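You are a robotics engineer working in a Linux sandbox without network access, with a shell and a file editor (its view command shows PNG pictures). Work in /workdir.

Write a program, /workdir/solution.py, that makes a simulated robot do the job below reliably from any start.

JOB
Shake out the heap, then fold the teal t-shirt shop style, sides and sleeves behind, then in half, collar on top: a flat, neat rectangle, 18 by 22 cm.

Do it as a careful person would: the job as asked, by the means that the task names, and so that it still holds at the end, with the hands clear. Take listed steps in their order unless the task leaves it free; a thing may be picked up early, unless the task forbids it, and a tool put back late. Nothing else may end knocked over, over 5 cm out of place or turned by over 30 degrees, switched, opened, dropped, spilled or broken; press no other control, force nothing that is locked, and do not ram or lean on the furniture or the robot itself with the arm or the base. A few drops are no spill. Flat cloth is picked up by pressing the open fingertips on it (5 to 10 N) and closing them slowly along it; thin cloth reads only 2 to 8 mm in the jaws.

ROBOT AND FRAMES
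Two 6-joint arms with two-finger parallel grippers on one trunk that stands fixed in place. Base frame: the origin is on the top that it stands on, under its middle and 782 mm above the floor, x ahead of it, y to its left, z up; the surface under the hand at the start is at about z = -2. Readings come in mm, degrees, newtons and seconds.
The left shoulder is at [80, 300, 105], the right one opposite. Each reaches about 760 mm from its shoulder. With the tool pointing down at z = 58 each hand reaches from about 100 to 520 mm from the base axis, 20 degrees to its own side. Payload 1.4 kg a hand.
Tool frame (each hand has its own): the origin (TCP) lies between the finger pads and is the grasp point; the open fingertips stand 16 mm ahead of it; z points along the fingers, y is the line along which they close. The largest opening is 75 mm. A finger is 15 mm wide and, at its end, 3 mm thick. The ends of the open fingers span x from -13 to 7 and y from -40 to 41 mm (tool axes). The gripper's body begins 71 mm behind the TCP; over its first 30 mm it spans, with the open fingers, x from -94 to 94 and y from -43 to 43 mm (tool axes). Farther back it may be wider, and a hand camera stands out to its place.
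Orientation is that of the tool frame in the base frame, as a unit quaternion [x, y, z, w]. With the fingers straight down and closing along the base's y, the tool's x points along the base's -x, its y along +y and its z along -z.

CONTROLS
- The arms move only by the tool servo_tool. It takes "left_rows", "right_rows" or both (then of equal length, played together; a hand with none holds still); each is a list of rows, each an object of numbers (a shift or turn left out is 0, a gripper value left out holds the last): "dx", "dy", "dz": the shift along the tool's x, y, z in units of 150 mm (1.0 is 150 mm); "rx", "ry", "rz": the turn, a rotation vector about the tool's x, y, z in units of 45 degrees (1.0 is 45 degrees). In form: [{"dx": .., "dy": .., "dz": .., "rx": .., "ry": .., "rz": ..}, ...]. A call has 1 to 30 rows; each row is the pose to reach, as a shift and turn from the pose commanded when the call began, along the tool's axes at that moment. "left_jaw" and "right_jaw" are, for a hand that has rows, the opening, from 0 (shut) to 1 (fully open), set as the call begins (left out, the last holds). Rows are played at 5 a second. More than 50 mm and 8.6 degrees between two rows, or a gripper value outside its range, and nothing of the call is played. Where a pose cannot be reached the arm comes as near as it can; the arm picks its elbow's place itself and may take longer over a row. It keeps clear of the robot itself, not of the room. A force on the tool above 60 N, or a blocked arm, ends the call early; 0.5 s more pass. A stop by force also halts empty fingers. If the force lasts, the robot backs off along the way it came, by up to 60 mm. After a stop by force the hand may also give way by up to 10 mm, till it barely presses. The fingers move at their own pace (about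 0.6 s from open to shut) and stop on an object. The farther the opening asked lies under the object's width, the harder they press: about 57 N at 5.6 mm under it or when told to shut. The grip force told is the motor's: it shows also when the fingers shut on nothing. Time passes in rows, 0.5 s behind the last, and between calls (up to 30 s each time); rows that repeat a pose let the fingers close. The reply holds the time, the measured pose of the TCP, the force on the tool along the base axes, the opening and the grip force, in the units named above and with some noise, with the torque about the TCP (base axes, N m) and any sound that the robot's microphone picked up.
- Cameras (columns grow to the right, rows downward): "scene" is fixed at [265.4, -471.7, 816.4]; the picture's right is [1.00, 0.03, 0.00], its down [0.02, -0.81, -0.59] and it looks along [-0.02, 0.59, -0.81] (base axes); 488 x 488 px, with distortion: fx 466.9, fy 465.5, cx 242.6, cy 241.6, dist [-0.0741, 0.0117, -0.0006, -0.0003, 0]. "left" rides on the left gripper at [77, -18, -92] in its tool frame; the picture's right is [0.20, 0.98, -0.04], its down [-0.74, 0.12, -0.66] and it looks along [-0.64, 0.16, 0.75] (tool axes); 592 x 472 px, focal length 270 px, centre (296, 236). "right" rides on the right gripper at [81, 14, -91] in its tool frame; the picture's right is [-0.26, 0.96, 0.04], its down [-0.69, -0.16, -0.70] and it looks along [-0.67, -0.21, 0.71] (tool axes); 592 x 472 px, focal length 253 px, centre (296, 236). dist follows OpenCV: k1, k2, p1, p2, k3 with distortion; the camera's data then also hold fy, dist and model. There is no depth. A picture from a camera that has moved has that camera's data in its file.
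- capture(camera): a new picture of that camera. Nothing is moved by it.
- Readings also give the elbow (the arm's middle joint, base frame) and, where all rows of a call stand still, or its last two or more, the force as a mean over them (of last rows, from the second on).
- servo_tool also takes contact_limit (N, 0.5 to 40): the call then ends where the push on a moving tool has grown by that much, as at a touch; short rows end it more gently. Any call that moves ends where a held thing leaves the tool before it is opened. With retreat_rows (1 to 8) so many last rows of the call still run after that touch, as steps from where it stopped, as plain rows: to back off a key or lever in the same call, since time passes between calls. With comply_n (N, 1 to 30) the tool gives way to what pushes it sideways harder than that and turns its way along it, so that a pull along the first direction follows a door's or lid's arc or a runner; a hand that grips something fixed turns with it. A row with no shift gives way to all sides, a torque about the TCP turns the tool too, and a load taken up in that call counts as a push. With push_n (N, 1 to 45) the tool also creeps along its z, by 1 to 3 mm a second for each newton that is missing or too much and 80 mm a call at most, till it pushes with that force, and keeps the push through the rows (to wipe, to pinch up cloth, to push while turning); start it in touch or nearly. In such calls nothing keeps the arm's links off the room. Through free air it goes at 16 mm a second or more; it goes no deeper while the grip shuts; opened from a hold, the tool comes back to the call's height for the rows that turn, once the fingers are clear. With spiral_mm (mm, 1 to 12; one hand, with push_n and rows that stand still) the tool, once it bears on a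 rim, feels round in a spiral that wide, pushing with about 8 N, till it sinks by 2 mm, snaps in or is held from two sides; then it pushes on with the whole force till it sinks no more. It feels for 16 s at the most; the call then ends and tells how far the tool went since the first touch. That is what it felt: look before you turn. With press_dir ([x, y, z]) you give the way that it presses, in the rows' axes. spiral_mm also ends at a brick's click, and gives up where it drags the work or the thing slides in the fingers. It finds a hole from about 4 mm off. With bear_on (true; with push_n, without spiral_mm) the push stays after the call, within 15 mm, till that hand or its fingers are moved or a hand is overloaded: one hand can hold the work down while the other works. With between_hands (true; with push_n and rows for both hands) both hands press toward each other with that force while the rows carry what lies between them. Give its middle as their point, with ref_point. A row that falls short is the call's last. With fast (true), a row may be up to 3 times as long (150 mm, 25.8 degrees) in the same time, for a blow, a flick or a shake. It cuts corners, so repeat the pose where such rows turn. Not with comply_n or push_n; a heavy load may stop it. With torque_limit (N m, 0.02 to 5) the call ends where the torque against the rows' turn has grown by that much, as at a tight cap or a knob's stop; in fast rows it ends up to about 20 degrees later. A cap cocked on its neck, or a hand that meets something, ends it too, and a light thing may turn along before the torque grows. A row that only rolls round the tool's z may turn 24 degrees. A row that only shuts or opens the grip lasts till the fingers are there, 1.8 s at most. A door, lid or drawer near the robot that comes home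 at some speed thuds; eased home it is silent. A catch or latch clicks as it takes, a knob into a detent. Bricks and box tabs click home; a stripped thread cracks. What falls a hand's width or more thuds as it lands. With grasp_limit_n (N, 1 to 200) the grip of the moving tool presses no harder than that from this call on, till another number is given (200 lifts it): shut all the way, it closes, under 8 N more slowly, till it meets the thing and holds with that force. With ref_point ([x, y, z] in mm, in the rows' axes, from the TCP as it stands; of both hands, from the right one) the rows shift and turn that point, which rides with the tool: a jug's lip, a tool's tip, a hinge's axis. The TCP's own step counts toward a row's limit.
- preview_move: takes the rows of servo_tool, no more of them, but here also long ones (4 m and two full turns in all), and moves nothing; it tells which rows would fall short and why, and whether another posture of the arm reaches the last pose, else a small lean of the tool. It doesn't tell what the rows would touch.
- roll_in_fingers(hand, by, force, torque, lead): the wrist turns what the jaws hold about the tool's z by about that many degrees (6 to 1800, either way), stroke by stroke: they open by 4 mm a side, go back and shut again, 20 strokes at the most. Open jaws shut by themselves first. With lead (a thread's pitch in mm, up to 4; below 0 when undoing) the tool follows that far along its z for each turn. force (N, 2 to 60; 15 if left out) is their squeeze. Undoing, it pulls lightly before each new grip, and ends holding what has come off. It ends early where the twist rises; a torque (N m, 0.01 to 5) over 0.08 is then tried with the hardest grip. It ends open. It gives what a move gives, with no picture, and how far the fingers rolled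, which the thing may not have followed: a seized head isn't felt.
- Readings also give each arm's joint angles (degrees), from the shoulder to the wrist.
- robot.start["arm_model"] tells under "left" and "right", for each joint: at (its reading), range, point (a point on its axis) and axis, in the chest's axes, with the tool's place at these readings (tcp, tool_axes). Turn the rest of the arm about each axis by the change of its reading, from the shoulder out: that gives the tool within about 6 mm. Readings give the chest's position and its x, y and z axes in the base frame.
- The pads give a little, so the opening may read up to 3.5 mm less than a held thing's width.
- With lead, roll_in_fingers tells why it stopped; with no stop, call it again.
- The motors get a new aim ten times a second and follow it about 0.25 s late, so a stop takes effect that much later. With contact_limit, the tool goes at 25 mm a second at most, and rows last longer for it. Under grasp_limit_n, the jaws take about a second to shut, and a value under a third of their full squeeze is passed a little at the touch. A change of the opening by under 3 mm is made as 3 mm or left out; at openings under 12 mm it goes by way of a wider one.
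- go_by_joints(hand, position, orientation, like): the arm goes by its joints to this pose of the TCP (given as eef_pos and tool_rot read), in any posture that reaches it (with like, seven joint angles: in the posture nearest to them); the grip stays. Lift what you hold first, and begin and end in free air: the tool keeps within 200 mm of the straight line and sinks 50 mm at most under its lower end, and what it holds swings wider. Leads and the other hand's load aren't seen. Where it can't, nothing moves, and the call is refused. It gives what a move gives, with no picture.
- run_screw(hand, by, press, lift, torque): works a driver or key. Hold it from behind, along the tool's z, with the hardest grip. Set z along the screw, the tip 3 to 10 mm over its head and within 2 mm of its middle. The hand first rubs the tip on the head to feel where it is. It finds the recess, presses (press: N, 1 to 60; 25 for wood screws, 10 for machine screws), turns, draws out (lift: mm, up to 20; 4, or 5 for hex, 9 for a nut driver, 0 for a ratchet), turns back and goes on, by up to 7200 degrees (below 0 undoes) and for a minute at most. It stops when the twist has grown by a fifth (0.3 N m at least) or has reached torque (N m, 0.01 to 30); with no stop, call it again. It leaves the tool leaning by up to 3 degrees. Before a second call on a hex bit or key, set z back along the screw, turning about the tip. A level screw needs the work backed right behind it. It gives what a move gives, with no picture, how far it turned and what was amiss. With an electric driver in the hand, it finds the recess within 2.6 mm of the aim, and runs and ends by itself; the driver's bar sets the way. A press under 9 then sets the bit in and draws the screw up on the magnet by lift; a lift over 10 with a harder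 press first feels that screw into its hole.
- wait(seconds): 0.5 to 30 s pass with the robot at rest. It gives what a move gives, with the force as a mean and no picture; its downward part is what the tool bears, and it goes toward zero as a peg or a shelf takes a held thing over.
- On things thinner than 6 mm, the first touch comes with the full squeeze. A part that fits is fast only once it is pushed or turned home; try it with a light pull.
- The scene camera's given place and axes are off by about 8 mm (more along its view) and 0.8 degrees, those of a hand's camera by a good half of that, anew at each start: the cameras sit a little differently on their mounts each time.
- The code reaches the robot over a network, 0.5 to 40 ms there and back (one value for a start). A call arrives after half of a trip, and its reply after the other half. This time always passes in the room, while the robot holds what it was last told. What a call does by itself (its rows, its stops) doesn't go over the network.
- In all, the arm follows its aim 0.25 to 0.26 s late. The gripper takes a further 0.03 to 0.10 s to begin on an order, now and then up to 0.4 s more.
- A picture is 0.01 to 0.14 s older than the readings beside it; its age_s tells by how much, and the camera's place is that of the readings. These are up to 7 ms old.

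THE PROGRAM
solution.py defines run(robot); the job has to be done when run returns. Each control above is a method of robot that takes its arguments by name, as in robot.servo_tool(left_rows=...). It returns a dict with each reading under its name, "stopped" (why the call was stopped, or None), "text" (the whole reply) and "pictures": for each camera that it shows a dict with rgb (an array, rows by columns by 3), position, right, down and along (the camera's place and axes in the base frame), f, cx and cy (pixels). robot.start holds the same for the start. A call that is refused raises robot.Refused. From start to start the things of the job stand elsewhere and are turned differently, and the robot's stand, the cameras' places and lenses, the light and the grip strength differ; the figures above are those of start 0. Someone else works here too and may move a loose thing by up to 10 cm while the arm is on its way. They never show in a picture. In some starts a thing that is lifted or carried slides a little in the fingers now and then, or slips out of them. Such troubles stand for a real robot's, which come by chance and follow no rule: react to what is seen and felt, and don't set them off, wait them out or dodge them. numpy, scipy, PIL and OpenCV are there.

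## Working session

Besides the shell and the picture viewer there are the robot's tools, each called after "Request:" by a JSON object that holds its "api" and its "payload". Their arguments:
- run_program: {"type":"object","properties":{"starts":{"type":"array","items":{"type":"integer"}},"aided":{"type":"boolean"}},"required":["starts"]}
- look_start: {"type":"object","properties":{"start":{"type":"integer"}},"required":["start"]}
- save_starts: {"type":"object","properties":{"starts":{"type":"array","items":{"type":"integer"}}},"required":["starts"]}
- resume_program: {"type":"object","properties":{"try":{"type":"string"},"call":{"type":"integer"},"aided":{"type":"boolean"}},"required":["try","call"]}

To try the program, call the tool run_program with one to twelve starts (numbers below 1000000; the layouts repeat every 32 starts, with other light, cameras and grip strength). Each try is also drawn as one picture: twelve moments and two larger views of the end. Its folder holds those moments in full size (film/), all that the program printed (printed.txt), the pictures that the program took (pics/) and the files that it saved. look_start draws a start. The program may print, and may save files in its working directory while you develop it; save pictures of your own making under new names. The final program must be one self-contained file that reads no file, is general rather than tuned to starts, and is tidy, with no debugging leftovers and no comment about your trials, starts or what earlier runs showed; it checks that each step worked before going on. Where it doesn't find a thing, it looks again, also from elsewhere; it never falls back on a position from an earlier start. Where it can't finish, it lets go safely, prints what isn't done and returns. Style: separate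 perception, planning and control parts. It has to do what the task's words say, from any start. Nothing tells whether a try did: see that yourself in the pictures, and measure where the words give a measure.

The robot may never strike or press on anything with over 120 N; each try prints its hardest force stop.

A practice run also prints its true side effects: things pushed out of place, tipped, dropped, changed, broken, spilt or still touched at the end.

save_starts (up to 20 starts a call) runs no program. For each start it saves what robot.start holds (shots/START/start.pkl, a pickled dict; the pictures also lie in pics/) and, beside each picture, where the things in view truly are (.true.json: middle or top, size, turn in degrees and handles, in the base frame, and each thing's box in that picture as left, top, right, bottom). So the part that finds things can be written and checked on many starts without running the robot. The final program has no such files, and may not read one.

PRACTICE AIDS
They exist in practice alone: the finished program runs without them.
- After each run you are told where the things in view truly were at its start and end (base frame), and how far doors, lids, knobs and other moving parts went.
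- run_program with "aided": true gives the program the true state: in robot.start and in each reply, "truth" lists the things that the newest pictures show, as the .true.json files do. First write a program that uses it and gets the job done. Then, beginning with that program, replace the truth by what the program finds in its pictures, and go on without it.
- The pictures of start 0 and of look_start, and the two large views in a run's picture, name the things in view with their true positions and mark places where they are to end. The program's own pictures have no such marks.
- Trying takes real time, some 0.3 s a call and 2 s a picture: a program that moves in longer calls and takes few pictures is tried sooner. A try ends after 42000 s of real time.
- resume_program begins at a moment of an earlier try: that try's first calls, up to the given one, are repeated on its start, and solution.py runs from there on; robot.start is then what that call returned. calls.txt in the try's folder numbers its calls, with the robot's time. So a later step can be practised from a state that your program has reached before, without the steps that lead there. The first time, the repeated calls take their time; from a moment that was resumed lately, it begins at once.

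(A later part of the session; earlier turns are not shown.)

```bash
cd /workdir && cat src/38_choice.py src/39_folds.py
```

```text
# ======================================================================================================
# Planning: where to take the shirt in order to spread it
# ======================================================================================================

OTHER_SIDE = np.array([-1.0, 1.0])
SHAKE_SPOT = np.array([310.0, 20.0])
MOST_TURN = np.radians(112)
CUFF = (CUFF_LOW + CUFF_HIGH) / 2
COLLAR_GRIP = np.array([68.0, 408.0])
SHOULDER_GRIP = NECK_SIDE + 0.7 * (SHOULDER_END - NECK_SIDE)
SHOULDER_CLOSING = [0.0]
Move = collections.namedtuple("Move", "name grips lays")


def jaw_clear(ground, grip, opening=50):
    fingers = grip.xy + np.outer([-1, 0, 1], grip.axes[:2, 1]) * opening / 2
    return sample(ground.to_others, fingers).min() > 16


def grip_choices(space, ground, targets, slack=np.pi / 2, leans=(10, 30)):
    """Grips for all hands in `targets` (hand: place and closing line) that leave the arms apart, best first."""
    options = []
    for hand, (xy, closing) in targets.items():
        options.append([])
        for lean in np.radians(leans):
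            for cost, grip in space.pinches(hand, xy, closing, slack, lean):
                with contextlib.suppress(Setback):
                    if jaw_clear(ground, grip):
                        balls = [space.arms[hand].balls(space.over(hand, *grip, height)) for height in (0, HOVER)]
                        options[-1].append((cost + 2 * lean, grip, balls))
    for choice in sorted(itertools.product(*options), key=lambda choice: sum(option[0] for option in choice)):
        _, grips, balls = zip(*choice)
        if len(grips) == 1 or min(map(gap_between, *balls)) > ARM_GAP + 3:
            yield dict(zip(targets, grips))


class Planner:
    """Chooses the next way to take and lay the shirt, from what is seen of it and where it was held last."""

    def __init__(self, space, cloth, last_move=None, last_held=()):
        self.space, self.cloth, self.last_move, self.last_held = space, cloth, last_move, last_held
        self.ground, self.match = Ground(cloth), Match(cloth)

    def moves(self):
        """All feasible moves, the most promising first."""
        yield from self._pattern_moves()
        by_ends = self._by_tips("ends", self.cloth.ends(), 270)
        if self.last_move == "end" and self.cloth.area < 0.42 * PATTERN_AREA:
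            yield from by_ends
        if len(self.last_held) == 2 or self.cloth.area > 0.42 * PATTERN_AREA:
            for tips in self._neighbouring_corners():
                yield from self._by_tips("corners", tips, 410)
        if self.last_move == "end":
            yield from by_ends
        yield from self._draws()

    def _tip_target(self, tip):
        inward = self.cloth.inward(tip)
        return tip + 14 * inward, across(inward)

    def _novelty(self, xy):
        """How far places lie from the line along which the shirt was held last."""
        if not self.last_held:
            return np.full(np.shape(xy)[:-1], 100.0)
        return cKDTree(np.linspace(self.last_held[0], self.last_held[-1], 40)).query(xy)[0]

    def _draws(self):
        """One-handed lifts by the place that hung lowest, or else by one that is easy to get at."""
        outline = self.cloth.outline
        merit = self._novelty(outline) if self.last_held else -0.3 * norm(outline - SHAKE_SPOT)
        costs = {hand: 20 * sample(self.ground.pinch[hand], outline) - merit for hand in HANDS}
        offered = []
        for _, k, hand in sorted((costs[hand][k], k, hand) for hand in HANDS for k in range(len(outline)))[:300]:
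            if all(norm(outline[k] - xy) > 40 for xy in offered):
                targets = {hand: self._tip_target(outline[k])}
                for grips in itertools.islice(grip_choices(self.space, self.ground, targets, np.pi / 2), 1):
                    offered.append(outline[k])
                    yield Move("end" if self.last_held else "heap", grips, [])

    def _neighbouring_corners(self):
        """Pairs of sharp corners, not both held before, with about a hem's length of straight edge between them."""
        pairs, edge = [], cKDTree(self.cloth.outline)
        hull = cv2.convexHull(self.cloth.outline.astype(np.float32))
        corners = [(tip, angle) for tip, angle in self.cloth.corners() if cv2.pointPolygonTest(hull, tuple(tip), True) < 8]
        for (a, angle_a), (b, angle_b) in itertools.combinations(corners, 2):
            novelty = self._novelty(np.array([a, b])).max()
            if 170 < norm(a - b) < 400 and novelty > 45:
                bulge = edge.query(np.linspace(a, b, 20))[0].mean()
                pairs.append((angle_a + angle_b + bulge / 15 + abs(norm(a - b) - 300) / 120 - novelty / 150, (a, b)))
        return [tips for _, tips in sorted(pairs, key=lambda pair: pair[0])[:4]]

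    def _by_tips(self, name, tips, depth):
        half = norm(tips[0] - tips[1]) / 2 + 20
        shape = np.array([(-half, 0), (half, 0), (100, depth), (-100, depth)])
        held = dict(zip(HANDS, shape))
        needs = [(self.ground.pinch[hand], held[hand]) for hand in HANDS]
        needs += [(self.ground.pinch[None], point) for point in shape[2:] if depth < 300]
        layouts = self.ground.best_layouts(np.radians(range(160, 221, 10)), shape, needs)
        lays = [(cost, Lay(target, held, shape)) for cost, target in layouts]
        yield from self._feasible(name, [(dict(zip(hands, map(self._tip_target, tips))), lays) for hands in (HANDS, HANDS[::-1])])

    def _pattern_moves(self):
        """Holds by hem, shoulders or a side, where the shirt's shape shows them."""
        match, options = self.match, []
        if not (match.is_open or match.hem_shows()):
            return
        for name, points, penalty in (("hem", (HEM_CORNER, HEM_CORNER * OTHER_SIDE), 0),
                                      ("shoulders", (SHOULDER_GRIP, SHOULDER_GRIP * OTHER_SIDE), 0),
                                      ("side", (HEM_CORNER, CUFF_HIGH), 50),
                                      ("side", (HEM_CORNER * OTHER_SIDE, CUFF_HIGH * OTHER_SIDE), 50))[:4 if match.is_open else 1]:
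            tips = [match.edge_at(point, name != "shoulders") for point in points]
            miss = norm(match.layout.place(points) - tips).max()
            if miss > 110:
                continue
            targets = [self._tip_target(tip) for tip in tips]
            if name == "shoulders":
                targets = [(xy, bearing(heading(closing) + SHOULDER_CLOSING[0])) for xy, closing in targets]
            aims = [(False, self._final_layouts, 0)] if match.is_open and (name == "hem" or name == "shoulders" and miss < 22) else []
            for face_up, layouts, detour in aims + [(True, self._staging_layouts, 25), (None, self._turning_layouts, 110)]:
                cost = miss + penalty + detour + 60 * (name == self.last_move)
                options.append((cost, self._by_pattern(name, points, targets, face_up, layouts)))
        for _, moves in sorted(options, key=lambda option: option[0]):
            yield from moves

    def _final_layouts(self, held):
        """Layouts, face down, in which the shirt can be folded."""
        ground, needs = self.ground, []
        for hand in HANDS:
            side = np.array([SIDE[hand], 1])
            needs += [(ground.drop[hand], held[hand]), (ground.pinch[hand], CUFF * side),
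                      (ground.pinch[hand], COLLAR_GRIP * side), (ground.drop[hand], (COLLAR_GRIP[0], 15) * side)]
        return ground.best_layouts(np.radians([-10, 0, 10]), PATTERN_EDGE[::8], needs)

    def _staging_layouts(self, held):
        """Layouts, face up, from which each hand gets the hem corner that it needs for turning the shirt over."""
        needs = [(self.ground.drop[hand], held[hand]) for hand in HANDS]
        needs += [(self.ground.pinch[hand], (HEM_CORNER + (-10, 10)) * (-SIDE[hand], 1)) for hand in HANDS]
        return self.ground.best_layouts(np.radians(range(110, 221, 10)), PATTERN_EDGE[::8], needs)

    def _turning_layouts(self, held):
        """Layouts from which the hands get one side of the shirt, by which it can be turned round."""
        found = []
        for hand, side in itertools.product(HANDS, (1, OTHER_SIDE)):
            needs = [(self.ground.drop[holder], held[holder]) for holder in HANDS]
            needs += [(self.ground.pinch[hand], HEM_CORNER * side), (self.ground.pinch[OTHER[hand]], CUFF_HIGH * side)]
            found += self.ground.best_layouts(SIDE[hand] * np.radians(range(50, 141, 10)), PATTERN_EDGE[::8], needs)
        return found

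    def _by_pattern(self, name, points, targets, face_up, layouts):
        known = None not in (face_up, self.match.face_up)
        mirrors = [1 if face_up == self.match.face_up else OTHER_SIDE] if known else [1, OTHER_SIDE]
        options = []
        for hands in (HANDS, HANDS[::-1]):
            holds = [{hand: point * mirror for hand, point in zip(hands, points)} for mirror in mirrors]
            options.append((dict(zip(hands, targets)),
                            [(cost, Lay(target, held, PATTERN)) for held in holds for cost, target in layouts(held)]))
        yield from self._feasible(name, options)

    def _feasible(self, name, options):
        """The first move that can be made, from options of pinch targets with the lays that may follow them."""
        def turn(option):
            return abs(wrap(heading(option[0]["left"][0] - option[0]["right"][0]) - np.pi / 2))

        for targets, lays in sorted((option for option in options if turn(option) < MOST_TURN), key=turn):
            lays = [lay for cost, lay in sorted(lays, key=lambda item: item[0] + 0.3 * item[1].turn ** 2)
                    if cost < 3 and abs(lay.turn) < MOST_TURN][:6]
            for grips in itertools.islice(grip_choices(self.space, self.ground, targets, np.pi / 2), 2 if lays else 0):
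                hold = Hold(self.space, grips, self.cloth.middle)
                for k, lay in enumerate(lays):
                    if hold.can_lift(lay) and hold.way_down(lay):
                        yield Move(name, grips, lays[k:])
                        return


# ======================================================================================================
# Planning: folds
# ======================================================================================================

Track = collections.namedtuple("Track", "closing path")


def waypoints(places, heights, yaws=0.0):
    """Rows of a path: the fingertips' place, their height over the table, and the hand's turn."""
    return np.c_[places, np.broadcast_to(heights, len(places)), np.broadcast_to(yaws, len(places))]


def arc(taken, start, end, arch, landing):
    """The path that draws pinched cloth out to `start` and carries it over to `end`."""
    share = np.linspace(0, 1, 19)
    places = start + np.outer(1 - np.cos(share * np.pi), end - start) / 2
    heights = 8 + (landing - 8) * share + arch * norm(end - start) / 2 * np.sin(share * np.pi)
    return np.vstack([waypoints([taken], 10), waypoints(places, heights)])


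class Stroke:
    """Both hands take the lying cloth, move along paths, and slip off it in the direction `onward`."""

    def __init__(self, space, grips, paths, onward):
        self.space, self.grips, self.paths = space, grips, paths
        self.exit = [self._station(-1, further * onward, dict.fromkeys(HANDS, -rise))
                     for further, rise in ((8, 1), (20, 8), (22, 60))]

    def stations(self, depths=dict.fromkeys(HANDS, 0.0)):
        return [self._station(k, 0.0, depths) for k in range(len(self.paths["left"]))]

    def _station(self, k, shift, depths):
        return {hand: self.space.over(hand, path[k, :2] + shift, rz(path[k, 3]) @ self.grips[hand].axes,
                                      path[k, 2] - depths[hand]) for hand, path in self.paths.items()}

    @classmethod
    def plan(cls, space, ground, tracks, onward, **grip_options):
        """A stroke along two tracks that the arms can make, or None."""
        tracks = dict(zip(HANDS, sorted(tracks, key=lambda track: -track.path[0, 1])))
        targets = {hand: (track.path[0, :2], track.closing) for hand, track in tracks.items()}
        for grips in itertools.islice(grip_choices(space, ground, targets, **grip_options), 12):
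            with contextlib.suppress(Setback):
                stroke = cls(space, grips, {hand: track.path for hand, track in tracks.items()}, onward)
                above = space.stations(grips, HOVER)
                if space.is_clear(above, space.route(above, stroke.stations() + stroke.exit)):
                    return stroke
        return None


class Folder:
    """Plans the strokes that fold a shirt which lies flat and face down."""

    HEM_GRIP, SHOULDER_GRIP, COLLAR_GRIP = np.array([[153.0, 18], [147, 378], [68, 416]])
    # A side's path that frees a tucked sleeve, as (inward, up): it is shaken, laid in and drawn out again.
    FREEING = np.array([(0, 10), (-5, 12), (18, 50), (65, 110)] + [(95, 150), (130, 150)] * 3
                       + [(95, 150), (60, 118), (55, 105), (52, 95), (85, 60), (105, 35), (112, 20), (85, 20), (60, 20),
                          (30, 16), (5, 12), (-18, 8)], float)
    # Cloth that the crease and the pinch use up, at the hem, the sleeve and the collar.
    HEM_USE, SLEEVE_USE, COLLAR_USE = 30.0, 50.0, 25.0

    def __init__(self, space, match):
        self.space, self.match, self.cloth, self.layout = space, match, match.cloth, match.layout
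        self.ground = Ground(match.cloth)

    def _plan(self, tracks, onward, **grip_options):
        return Stroke.plan(self.space, self.ground, tracks, onward, **grip_options)

    def _hem_grip(self, side):
        return self.match.edge_at((self.HEM_GRIP + (17, 0)) * (side, 1)) - 3 * side * self.layout.axes[0]

    def free_sleeve(self, side):
        inward = -side * self.layout.axes[0]
        edge = self.match.edge_at((self.SHOULDER_GRIP + (3, 7)) * (side, 1))
        closing = self.cloth.inward(edge)
        shifts = np.outer(self.FREEING[:, 0], inward)
        return self._plan([Track(inward, waypoints(self._hem_grip(side) + shifts, self.FREEING[:, 1])),
                           Track(closing, waypoints(edge + 6 * closing + shifts, self.FREEING[:, 1]))], -inward)

    def fold_side(self, side):
        """Folds a side in by hem corner and sleeve, so that its crease runs parallel to the other side's."""
        layout, match = self.layout, self.match
        inward, creases = -side * layout.axes[0], np.full(2, CREASE)
        if match.folded:
            creases = np.clip(2 * CREASE - layout.scale * match.crease_at(-side, [15, 306]), CREASE - 18, CREASE + 18)
        hem = self._hem_grip(side)
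        hem_flap = (layout.middle - hem) @ inward + 3 - creases[0]
        tip = match.sleeve_tip(side)
        edge = match.edge_at((290 * side, 310)) if tip is None else layout.place(tip)
        drawn_out = edge - 5 * inward if tip is None else layout.place(CUFF_HIGH * (side, 1))
        sleeve_flap = (layout.middle - drawn_out) @ inward - creases[1]
        return self._plan([
            Track(inward, arc(hem, hem - 6 * inward, hem + (2 * hem_flap - self.HEM_USE - 6) * inward, 1.1, 10)),
            Track(inward, arc(edge + 7 * self.cloth.inward(edge), drawn_out,
                              drawn_out + (2 * sleeve_flap - self.SLEEVE_USE) * inward, 0.8, 14))], inward)

    def fold_in_half(self):
        hemward = -self.layout.axes[1]
        u, v = self.layout.local(self.cloth.outline).T
        hem, top = (self.cloth.outline @ hemward)[[np.argmin(np.abs(u) + np.abs(v)), np.argmax(v)]]
        tracks = []
        for side in (1, -1):
            taken = self.cloth.outline[np.argmin(np.abs(u - side * self.COLLAR_GRIP[0]) + 1e3 * (v < 300))] + 4 * hemward
            start = taken + 4 * side * self.layout.axes[0]
            travel = hem + top - 2 * taken @ hemward - self.COLLAR_USE
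            tracks.append(Track(hemward, arc(taken, start, start + travel * hemward, 0.6, 20)))
        return self._plan(tracks, hemward, slack=np.radians(45), leans=(30, 45))
```

```bash
cd /workdir && cat src/40_control.py src/45_skills.py; cat dev/exp6.py dev/wrap.py
```

```text
# ======================================================================================================
# Control
# ======================================================================================================

ROW_KEYS = ("dx", "dy", "dz", "rx", "ry", "rz")
LOOKOUT = (-14, -18, 82, 85, 30, -112)
SURVEY = ((-15, -20, 105, 85, 0, -30), (5, 0, 80, 85, 30, -85), (-10, 10, 58, 85, 20, -112))
VIEWPOINTS = (LOOKOUT, (0, 8, 58, 85, 15, -100), (8, -12, 72, 85, 0, -70), (-25, -10, 75, 85, 10, -112))


class Rig:
    """Moves the arms and takes pictures; keeps track of what is commanded."""

    def __init__(self, robot):
        self.robot = robot
        self.reading = robot.start
        self.calibration = Calibration()
        self.space = Space(self.calibration)
        self.joints = {hand: NOMINAL[hand].read(self.reading) for hand in HANDS}
        self.jaws = {hand: 1.0 for hand in HANDS}
        self.is_adrift = True

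    def pose(self, hand):
        return self.space.arms[hand].pose(self.joints[hand])

    def place(self, hand):
        return self.pose(hand)[0]

    def width(self, hand):
        return self.reading[hand + "_width"]

    def lag(self, hand):
        """How far the tool rests off its command."""
        return np.array(self.reading[hand + "_eef_pos"]) - NOMINAL[hand].pose(self.joints[hand])[0]

    def holds(self, hand):
        return self.jaws[hand] == 0 and self.width(hand) > 0.6

    def view(self, camera):
        picture = self.robot.capture(camera=camera)["pictures"][camera]
        return self.calibration.correct(View(camera, picture, self.reading))

    def anchor(self):
        """Commands the present postures as absolute poses, since rows only count from what was commanded last."""
        for hand in HANDS if self.is_adrift else ():
            place, axes = NOMINAL[hand].pose(self.joints[hand])
            self.reading = self.robot.go_by_joints(hand=hand, position=place.tolist(),
                                                   orientation=Rotation.from_matrix(axes).as_quat().tolist())
        self.is_adrift = False

    def play(self, rows, jaws=None, **options):
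        jaws = jaws or {}
        self.jaws.update(jaws)
        for first in range(0, len(rows), 30):
            batch, call = rows[first:first + 30], dict(options)
            moving = [hand for hand in HANDS if hand in jaws or any(row[hand] is not self.joints[hand] for row in batch)]
            for hand in moving or HANDS:
                origin, frame = NOMINAL[hand].pose(self.joints[hand])
                steps = [np.r_[frame.T @ (place - origin) / 150, Rotation.from_matrix(frame.T @ axes).as_rotvec(True) / 45]
                         for place, axes in (NOMINAL[hand].pose(row[hand]) for row in batch)]
                call[hand + "_rows"] = [dict(zip(ROW_KEYS, np.round(step, 6).tolist())) for step in steps]
                if hand in jaws:
                    call[hand + "_jaw"] = jaws[hand]
            self.reading = self.robot.servo_tool(**call)
            self.joints = dict(batch[-1])
            if self.reading["stopped"] or "out of reach" in self.reading["text"]:
                self.joints = {hand: NOMINAL[hand].read(self.reading) for hand in HANDS}
                self.is_adrift = True
                raise Setback("a move ended early")

    def follow(self, rows, jaws=None, fast=False):
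        if not self.space.is_clear(self.joints, rows):
            raise Setback("the way is not clear")
        self.play(rows, jaws, **({"fast": True} if fast else {}))

    def move(self, *stations, jaws=None, straight=True, pace=1.0):
        self.follow(self.space.route(self.joints, stations, straight, pace), jaws, pace > 1)

    def travel(self, goal, jaws=None):
        """Takes empty hands through free air, one after the other or by way of the side where they would meet."""
        each = [{hand: q} for hand, q in goal.items()]
        parked = {hand: PARKED[hand] for hand in HANDS if not self.holds(hand)}
        for stations, straight in itertools.product(([goal], each, each[::-1], [parked, goal], [parked] + each,
                                                     [parked] + each[::-1]), (False, True)):
            rows = self.space.route(self.joints, stations, straight, 2)
            if self.space.is_clear(self.joints, rows):
                return self.play(rows, jaws, fast=True)
        raise Setback("the way is not clear")

    def pause(self, seconds):
        self.reading = self.robot.wait(seconds=seconds)

    def set_jaws(self, jaws):
        self.play([self.joints], jaws)

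    def views_from(self, degrees, shut=True):
        self.travel({hand: posture(hand, degrees) for hand in HANDS}, dict.fromkeys(HANDS, 0.0) if shut else None)
        return [self.view(hand) for hand in HANDS]

    def calibrate(self):
        self.anchor()
        views = [view for degrees in SURVEY + (LOOKOUT,) for view in self.views_from(degrees)] + [self.view("scene")]
        if not self.calibration.fit(views):
            raise Setback("the cameras could not be calibrated")
        self.space = Space(self.calibration)

    def look(self):
        """Looks at the table with both hands' cameras, from further places while the shirt's edge is partly hidden."""
        self.anchor()
        views = []
        for degrees in VIEWPOINTS:
            views += self.views_from(degrees, shut=bool(views))
            cloth = Cloth(views, self.space.table)
            if len(views) > 2 and cloth.fully_seen():
                break
        if cloth.area < 0.08 * PATTERN_AREA:
            raise Setback("the shirt is not in sight")
        return cloth


class Handler:
    """Handles cloth: pinches, lifts, shakes, lays and lets go."""

    PRESS_DEPTH, PRESS_FORCE, TAUT_LAG = 4.0, 11.0, 6.0

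    def __init__(self, rig):
        self.rig, self.space = rig, rig.space

    def check_held(self, hands):
        if not all(self.rig.holds(hand) for hand in hands):
            raise Setback("the cloth is not in the fingers")

    def check_unmoved(self, cloth, hand, xy):
        """Compares a close view of a grip's surroundings with the footprint that the grip was planned on."""
        rgb, seen = self.rig.view(hand).on_plane(self.space.table + 4)
        near = seen & (np.hypot(MAP_X - xy[0], MAP_Y - xy[1]) < 90)
        wrong = np.where(is_teal(rgb), ~grow(cloth.mask | cloth.others, 35), grow(cloth.teal, -18))
        if np.sum(wrong & near) > 0.12 * near.sum():
            raise Setback("the shirt has been moved")

    def pinch(self, cloth, grips, opening=44):
        """Presses the open fingers on the table and shuts them."""
        rig = self.rig
        depths = dict.fromkeys(grips, self.PRESS_DEPTH)

        def pressed():
            return {hand: self.space.over(hand, *grip, -depths[hand]) for hand, grip in grips.items()}

        above = self.space.stations(grips, HOVER if cloth.area > 0.3 * PATTERN_AREA else HOVER + 40)
        if self.space.gap({**rig.joints, **above}) < 3 * ARM_GAP:
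            above = {**PARKED, **above}
        rig.travel(above, dict.fromkeys(grips, opening / JAW_SPAN))
        for hand, grip in grips.items():
            self.check_unmoved(cloth, hand, grip.xy)
        rig.move(*(self.space.stations(grips, height) for height in (35, 20, 11, 3)), pressed())
        for _ in range(3):
            missing = {hand: self.PRESS_FORCE - rig.reading[hand + "_wrist_force"][2] for hand in grips}
            if max(missing.values()) < 0:
                break
            depths = {hand: depths[hand] + np.clip((missing[hand] + 3) / 2.5, 0, 5) for hand in grips}
            rig.move(pressed())
        rig.set_jaws(dict.fromkeys(grips, 0.0))
        rig.move(self.space.stations(grips, 0), self.space.stations(grips, 10))
        self.check_held(grips)

    def let_go(self, hands, away=(0, 0), opening=38):
        rig = self.rig
        rig.set_jaws(dict.fromkeys(hands, opening / JAW_SPAN))
        poses = {hand: rig.pose(hand) for hand in hands}
        rig.move(*({hand: self.space.nearest(hand, place + np.r_[away, rise], axes) for hand, (place, axes) in poses.items()}
                   for rise in (12, HOVER)))
        return [place[:2] for place, _ in poses.values()]

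    def carry_out(self, cloth, move):
        """Makes a move that spreads the shirt. Returns the places at which the hands let go."""
        self.pinch(cloth, move.grips)
        if len(move.grips) == 2:
            return self.spread(Hold(self.space, move.grips, cloth.middle), move.lays)
        self.rig.move(self.space.stations(move.grips, 60))
        return self.draw_out(*move.grips)

    def draw_out(self, hand):
        """Lifts the shirt by one place till it hangs, and lays it across the table."""
        rig = self.rig
        rig.travel({OTHER[hand]: PARKED[OTHER[hand]]})
        way = [(np.array([280.0, SIDE[hand] * y]), height) for y, height in
               ((100, 330), (-110, 500), (-160, 410), (20, 190), (200, 50), (230, 25))]
        rig.move(*({hand: self.space.over(hand, xy, tool_axes(self.space.outward(hand, xy)), height)} for xy, height in way))
        self.check_held([hand])
        return self.let_go([hand], opening=50)

    def stretch(self, hold, lay):
        """Draws the hands apart till the cloth between them is straight."""
        def pull():
            return self.rig.lag("right")[1] - self.rig.lag("left")[1]

        while pull() < self.TAUT_LAG and hold.span < 540:
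            hold.span += 15
            self.rig.move(hold.aloft(lay))
            self.check_held(HANDS)
        hold.span -= 14 + max(pull(), 0)

    def shake(self, hold, lay):
        fore, back, rest = (hold.aloft(lay, ahead) for ahead in (55, -55, 0))
        self.rig.move(*[fore, fore, back, back] * 3, rest, rest, rest, pace=3)
        self.check_held(HANDS)

    def spread(self, hold, lays):
        """Lifts the shirt with both hands, stretches and shakes it, and lays it down."""
        rig = self.rig
        rig.move(*hold.lifting(lays[0]))
        self.check_held(HANDS)
        self.stretch(hold, lays[0])
        self.shake(hold, lays[0])
        for hold.span, lay in itertools.product(hold.span - np.array([0, 30, 70, 120]), lays):
            way = hold.way_down(lay)
            if way:
                lead, rows, swings = way
                rig.follow(self.space.route(rig.joints, [hold.aloft(lay)]) + lead)
                rig.pause(2.0 if swings else 1.0)
                rig.follow(rows, fast=swings)
                return self.let_go(HANDS, 12 * lay.way)
        raise Setback("there is no room to lay the shirt down")

    def fold(self, cloth, fold, opening):
        rig = self.rig
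        self.pinch(cloth, fold.grips, opening)
        rig.move(*fold.arc())
        self.check_held(fold.grips)
        for camera in HANDS + ("scene",):
            rig.view(camera)
        rig.set_jaws(dict.fromkeys(fold.grips, 30 / JAW_SPAN))
        rig.move(*(fold.at(1, onward * fold.over, rise) for onward, rise in ((12, 4), (28, 14), (30, 60))))

    def recover(self):
        """Lowers whatever is held to the table, lets go and lifts both hands clear."""
        rig = self.rig
        holding = [hand for hand in HANDS if rig.holds(hand)]
        with contextlib.suppress(Setback):
            if len(holding) == 1 and rig.place(*holding)[2] > 150:
                self.draw_out(*holding)
        for height in (50, 150):
            lifted = {hand: Grip(np.clip(rig.place(hand)[:2], (260, -120), (330, 120)), rig.pose(hand)[1])
                      for hand in HANDS if rig.holds(hand) and rig.place(hand)[2] > height + 60}
            with contextlib.suppress(Setback):
                if lifted:
                    rig.move({**PARKED, **self.space.stations(lifted, height)} if len(lifted) == len(holding)
                             else self.space.stations(lifted, height))
        rig.set_jaws(dict.fromkeys(HANDS, 0.6))
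        for _, hand in itertools.product(range(3), HANDS):
            place, axes = rig.pose(hand)
            with contextlib.suppress(Setback):
                if place[2] < 100:
                    homeward = 15 * unit(np.r_[(280, 200 * SIDE[hand]) - place[:2], 0])
                    rig.play(self.space.route(rig.joints, [{hand: self.space.nearest(hand, place + 40 * UP + homeward, axes)}]))


def side_fold(space, cloth, layout, hand, P):
    s = SIDE[hand]; ground = Ground(cloth)
    out = s * layout.axes[0]; hem = -layout.axes[1]
    if P['pick'] == 'low': tip = cloth.outline[norm(cloth.outline - layout.place((s * 215, 228))).argmin()]
    else: tip = cloth.outline[norm(cloth.outline - layout.place((s * 235, 258))).argmin()]
    over = unit(-out - np.tan(np.radians(P['bias'])) * hem)
    xy = tip + 12 * cloth.inward(tip)
    line = layout.place((s * (90 + P['short']) / layout.scale, layout.local(xy)[1]))
    for grips in itertools.islice(grip_choices(space, ground, {hand: (xy, over)}, np.pi / 2), 8):
        f = Fold(space, grips, line, over, 0.6, 16)
        if f.is_feasible(): return f
    raise Setback('no side fold')
def half_fold(space, cloth, layout, P):
    ground = Ground(cloth); loc = layout.local(cloth.outline); over = -layout.axes[1]
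    mid = layout.local(cloth.middle)[0]
    hem = np.median(loc[(loc[:, 1] < 60) & (abs(loc[:, 0] - mid) < 60), 1]); top = loc[:, 1].max()
    line = layout.place((mid, (hem + top) / 2))
    edge = lambda u: cloth.outline[np.argmin(abs(loc[:, 0] - mid - u) + 1e3 * (loc[:, 1] < 300))]
    if P['hands'] == 2:
        for lean, twist in itertools.product(np.radians([20, 25, 30, 35, 40]), np.radians([0, 15, 30])):
            grips = {h: Grip(edge(SIDE[h] * 66) + 14 * over, tool_axes(layout.hemward - SIDE[h] * (np.pi / 2 - twist), lean)) for h in HANDS}
            f = Fold(space, grips, line, over, 0.5, 24)
            try:
                if space.gap(f.at(0)) > ARM_GAP - 8 and f.is_feasible(): print('two', np.degrees([lean, twist])); return f
            except Setback: pass
    for hand in HANDS:
        for grips in itertools.islice(grip_choices(space, ground, {hand: (edge(0) + 12 * over, over)}, np.pi / 4), 8):
            f = Fold(space, grips, line, over, 0.5, 24)
            if f.is_feasible(): print('one', hand); return f
    raise Setback('no half fold')
def see(rig):
    cloth = rig.look(); M = Match(cloth)
    print('LOOK', _STATE['n'], 'area %.2f cover %.2f edge %.2f' % (cloth.area / PATTERN_AREA, M.cover, M.on_edge.mean()), 'up', M.face_up, 'hemward %.0f' % np.degrees(M.layout.hemward))
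    return cloth, M
def setback(e): print('SETBACK', e, '/'.join(f.name for f in _tb.extract_tb(e.__traceback__)[1:]))
def run(robot):
    import os; st = int(os.getcwd().split('start')[-1].split('_')[0]) if 'start' in os.getcwd() else int(abs(robot.start['left_eef_pos'][0]) * 1000)
    rng = np.random.default_rng(st)
    rig = Rig(robot); rig.calibrate(); H = Handler(rig); last, held, fails, finals = None, (), 0, []
    for step in range(12):
        try:
            cloth, M = see(rig)
            if M.face_up is False and abs(wrap(M.layout.hemward)) < .4:
                finals.append(last)
                if M.cover > (.9 if step < 8 else .84) and (len(finals) > 1 or step > 7): break
            if step == 11: return
            share = rng.choice([.45, .7, 1.0]); SHOULDER_GRIP[:] = NECK_SIDE + share * (SHOULDER_END - NECK_SIDE); SHOULDER_CLOSING[0] = rng.choice([0, np.pi / 2])
            move = next(itertools.islice(Planner(rig.space, cloth, last, held).moves(), max(fails - 1, 0), None))
            print('PLAN', move.name + ('(%.2f,%d)' % (share, SHOULDER_CLOSING[0] > 0) if move.name == 'shoulders' else '') + (':%.0f' % np.degrees(move.lays[0].layout.hemward) if move.lays else ''), {h: g.xy for h, g in move.grips.items()})
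            held = H.carry_out(cloth, move); last = move.name; fails = 0
        except Setback as e:
            setback(e); H.recover(); fails += 1
    layout = M.layout
    try:
        for hand in HANDS:
            P = dict(pick=rng.choice(['low', 'mid']), bias=rng.choice([3, 7]), short=0); print('PLAN', 'fold(%s,%d)' % (P['pick'], P['bias']))
            H.fold(cloth, side_fold(rig.space, cloth, layout, hand, P), 40); cloth, _ = see(rig)
        P = dict(hands=1 + st % 2); print('PLAN', 'half%d' % P['hands'])
        H.fold(cloth, half_fold(rig.space, cloth, layout, P), 40); see(rig)
    except Setback as e:
        setback(e); H.recover(); see(rig)

# ---------------- development wrapper ----------------
import time as _time, pickle as _pickle, builtins as _b, traceback as _tb
np.set_printoptions(precision=1, suppress=True, linewidth=200)
cv2.setNumThreads(1)
_STATE = dict(n=0, truth=None, t0=_time.time())
def print(*a):
    with open('log.txt', 'a') as f: _b.print(*a, file=f)
def truth():
    return _STATE['truth']
class _Logged:
    def __init__(s, robot):
        s.robot = robot; s.start = robot.start; s.Refused = robot.Refused; s.last = robot.start
        if 'left_eef_pos' not in s.start: s.start = s.wait(seconds=0.5)
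        s.note(s.start)
    def note(s, r):
        t = [t for t in (r.get('truth') or []) if 'shirt' in t['name']]
        if t: _STATE['truth'] = t[0]
        return t[0] if t else None
    def __getattr__(s, name):
        def call(**k):
            _STATE['n'] += 1; n = _STATE['n']
            r = getattr(s.robot, name)(**k); t = s.note(r)
            if name == 'capture':
                pic = dict(r['pictures'][k['camera']]); pic['rgb'] = cv2.imencode('.png', pic['rgb'])[1]
                _pickle.dump(dict(cam=k['camera'], pic=pic, read={a: b for a, b in s.last.items() if a not in ('pictures', 'truth')}, truth=t), open('cap%03d.pkl' % n, 'wb'))
            elif 'left_eef_pos' in r:
                s.last = r
                f = lambda v: '[' + ' '.join('%.0f' % x for x in v) + ']'
                print('  #%d t%.1f w%.0f' % (n, r['t'], _time.time() - _STATE['t0']), *['%s%s F%s w%.1f' % (h[0], f(r[h + '_eef_pos']), f(r[h + '_wrist_force']), r[h + '_width']) for h in HANDS],
                      ('| ' + ''.join(map(f, t['own_corners'] + [t['neck']])) + ' %.2f %.0f' % (t['lies_open'], t['top_z'])) if t else '')
                extra = [l for l in r['text'].split('\n') if not l.startswith(('left_', 'right_', 't:', 'chest', 'stops so')) and 'joints allow' not in l]
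                if extra: print('     !', *extra)
            return r
        return call
_fit = Calibration.fit
def _fit2(self, views):
    ok = _fit(self, views); np.save('cal.npy', self.values); print('calibrated', ok, 'table %.1f' % self.table, np.degrees(self.values[1:7]), np.degrees(self.values[13:19])); return ok
Calibration.fit = _fit2
_run = run
def run(robot):
    try: _run(_Logged(robot))
    except Exception:
        print(_tb.format_exc()); _b.print(_tb.format_exc()[-300:])
```

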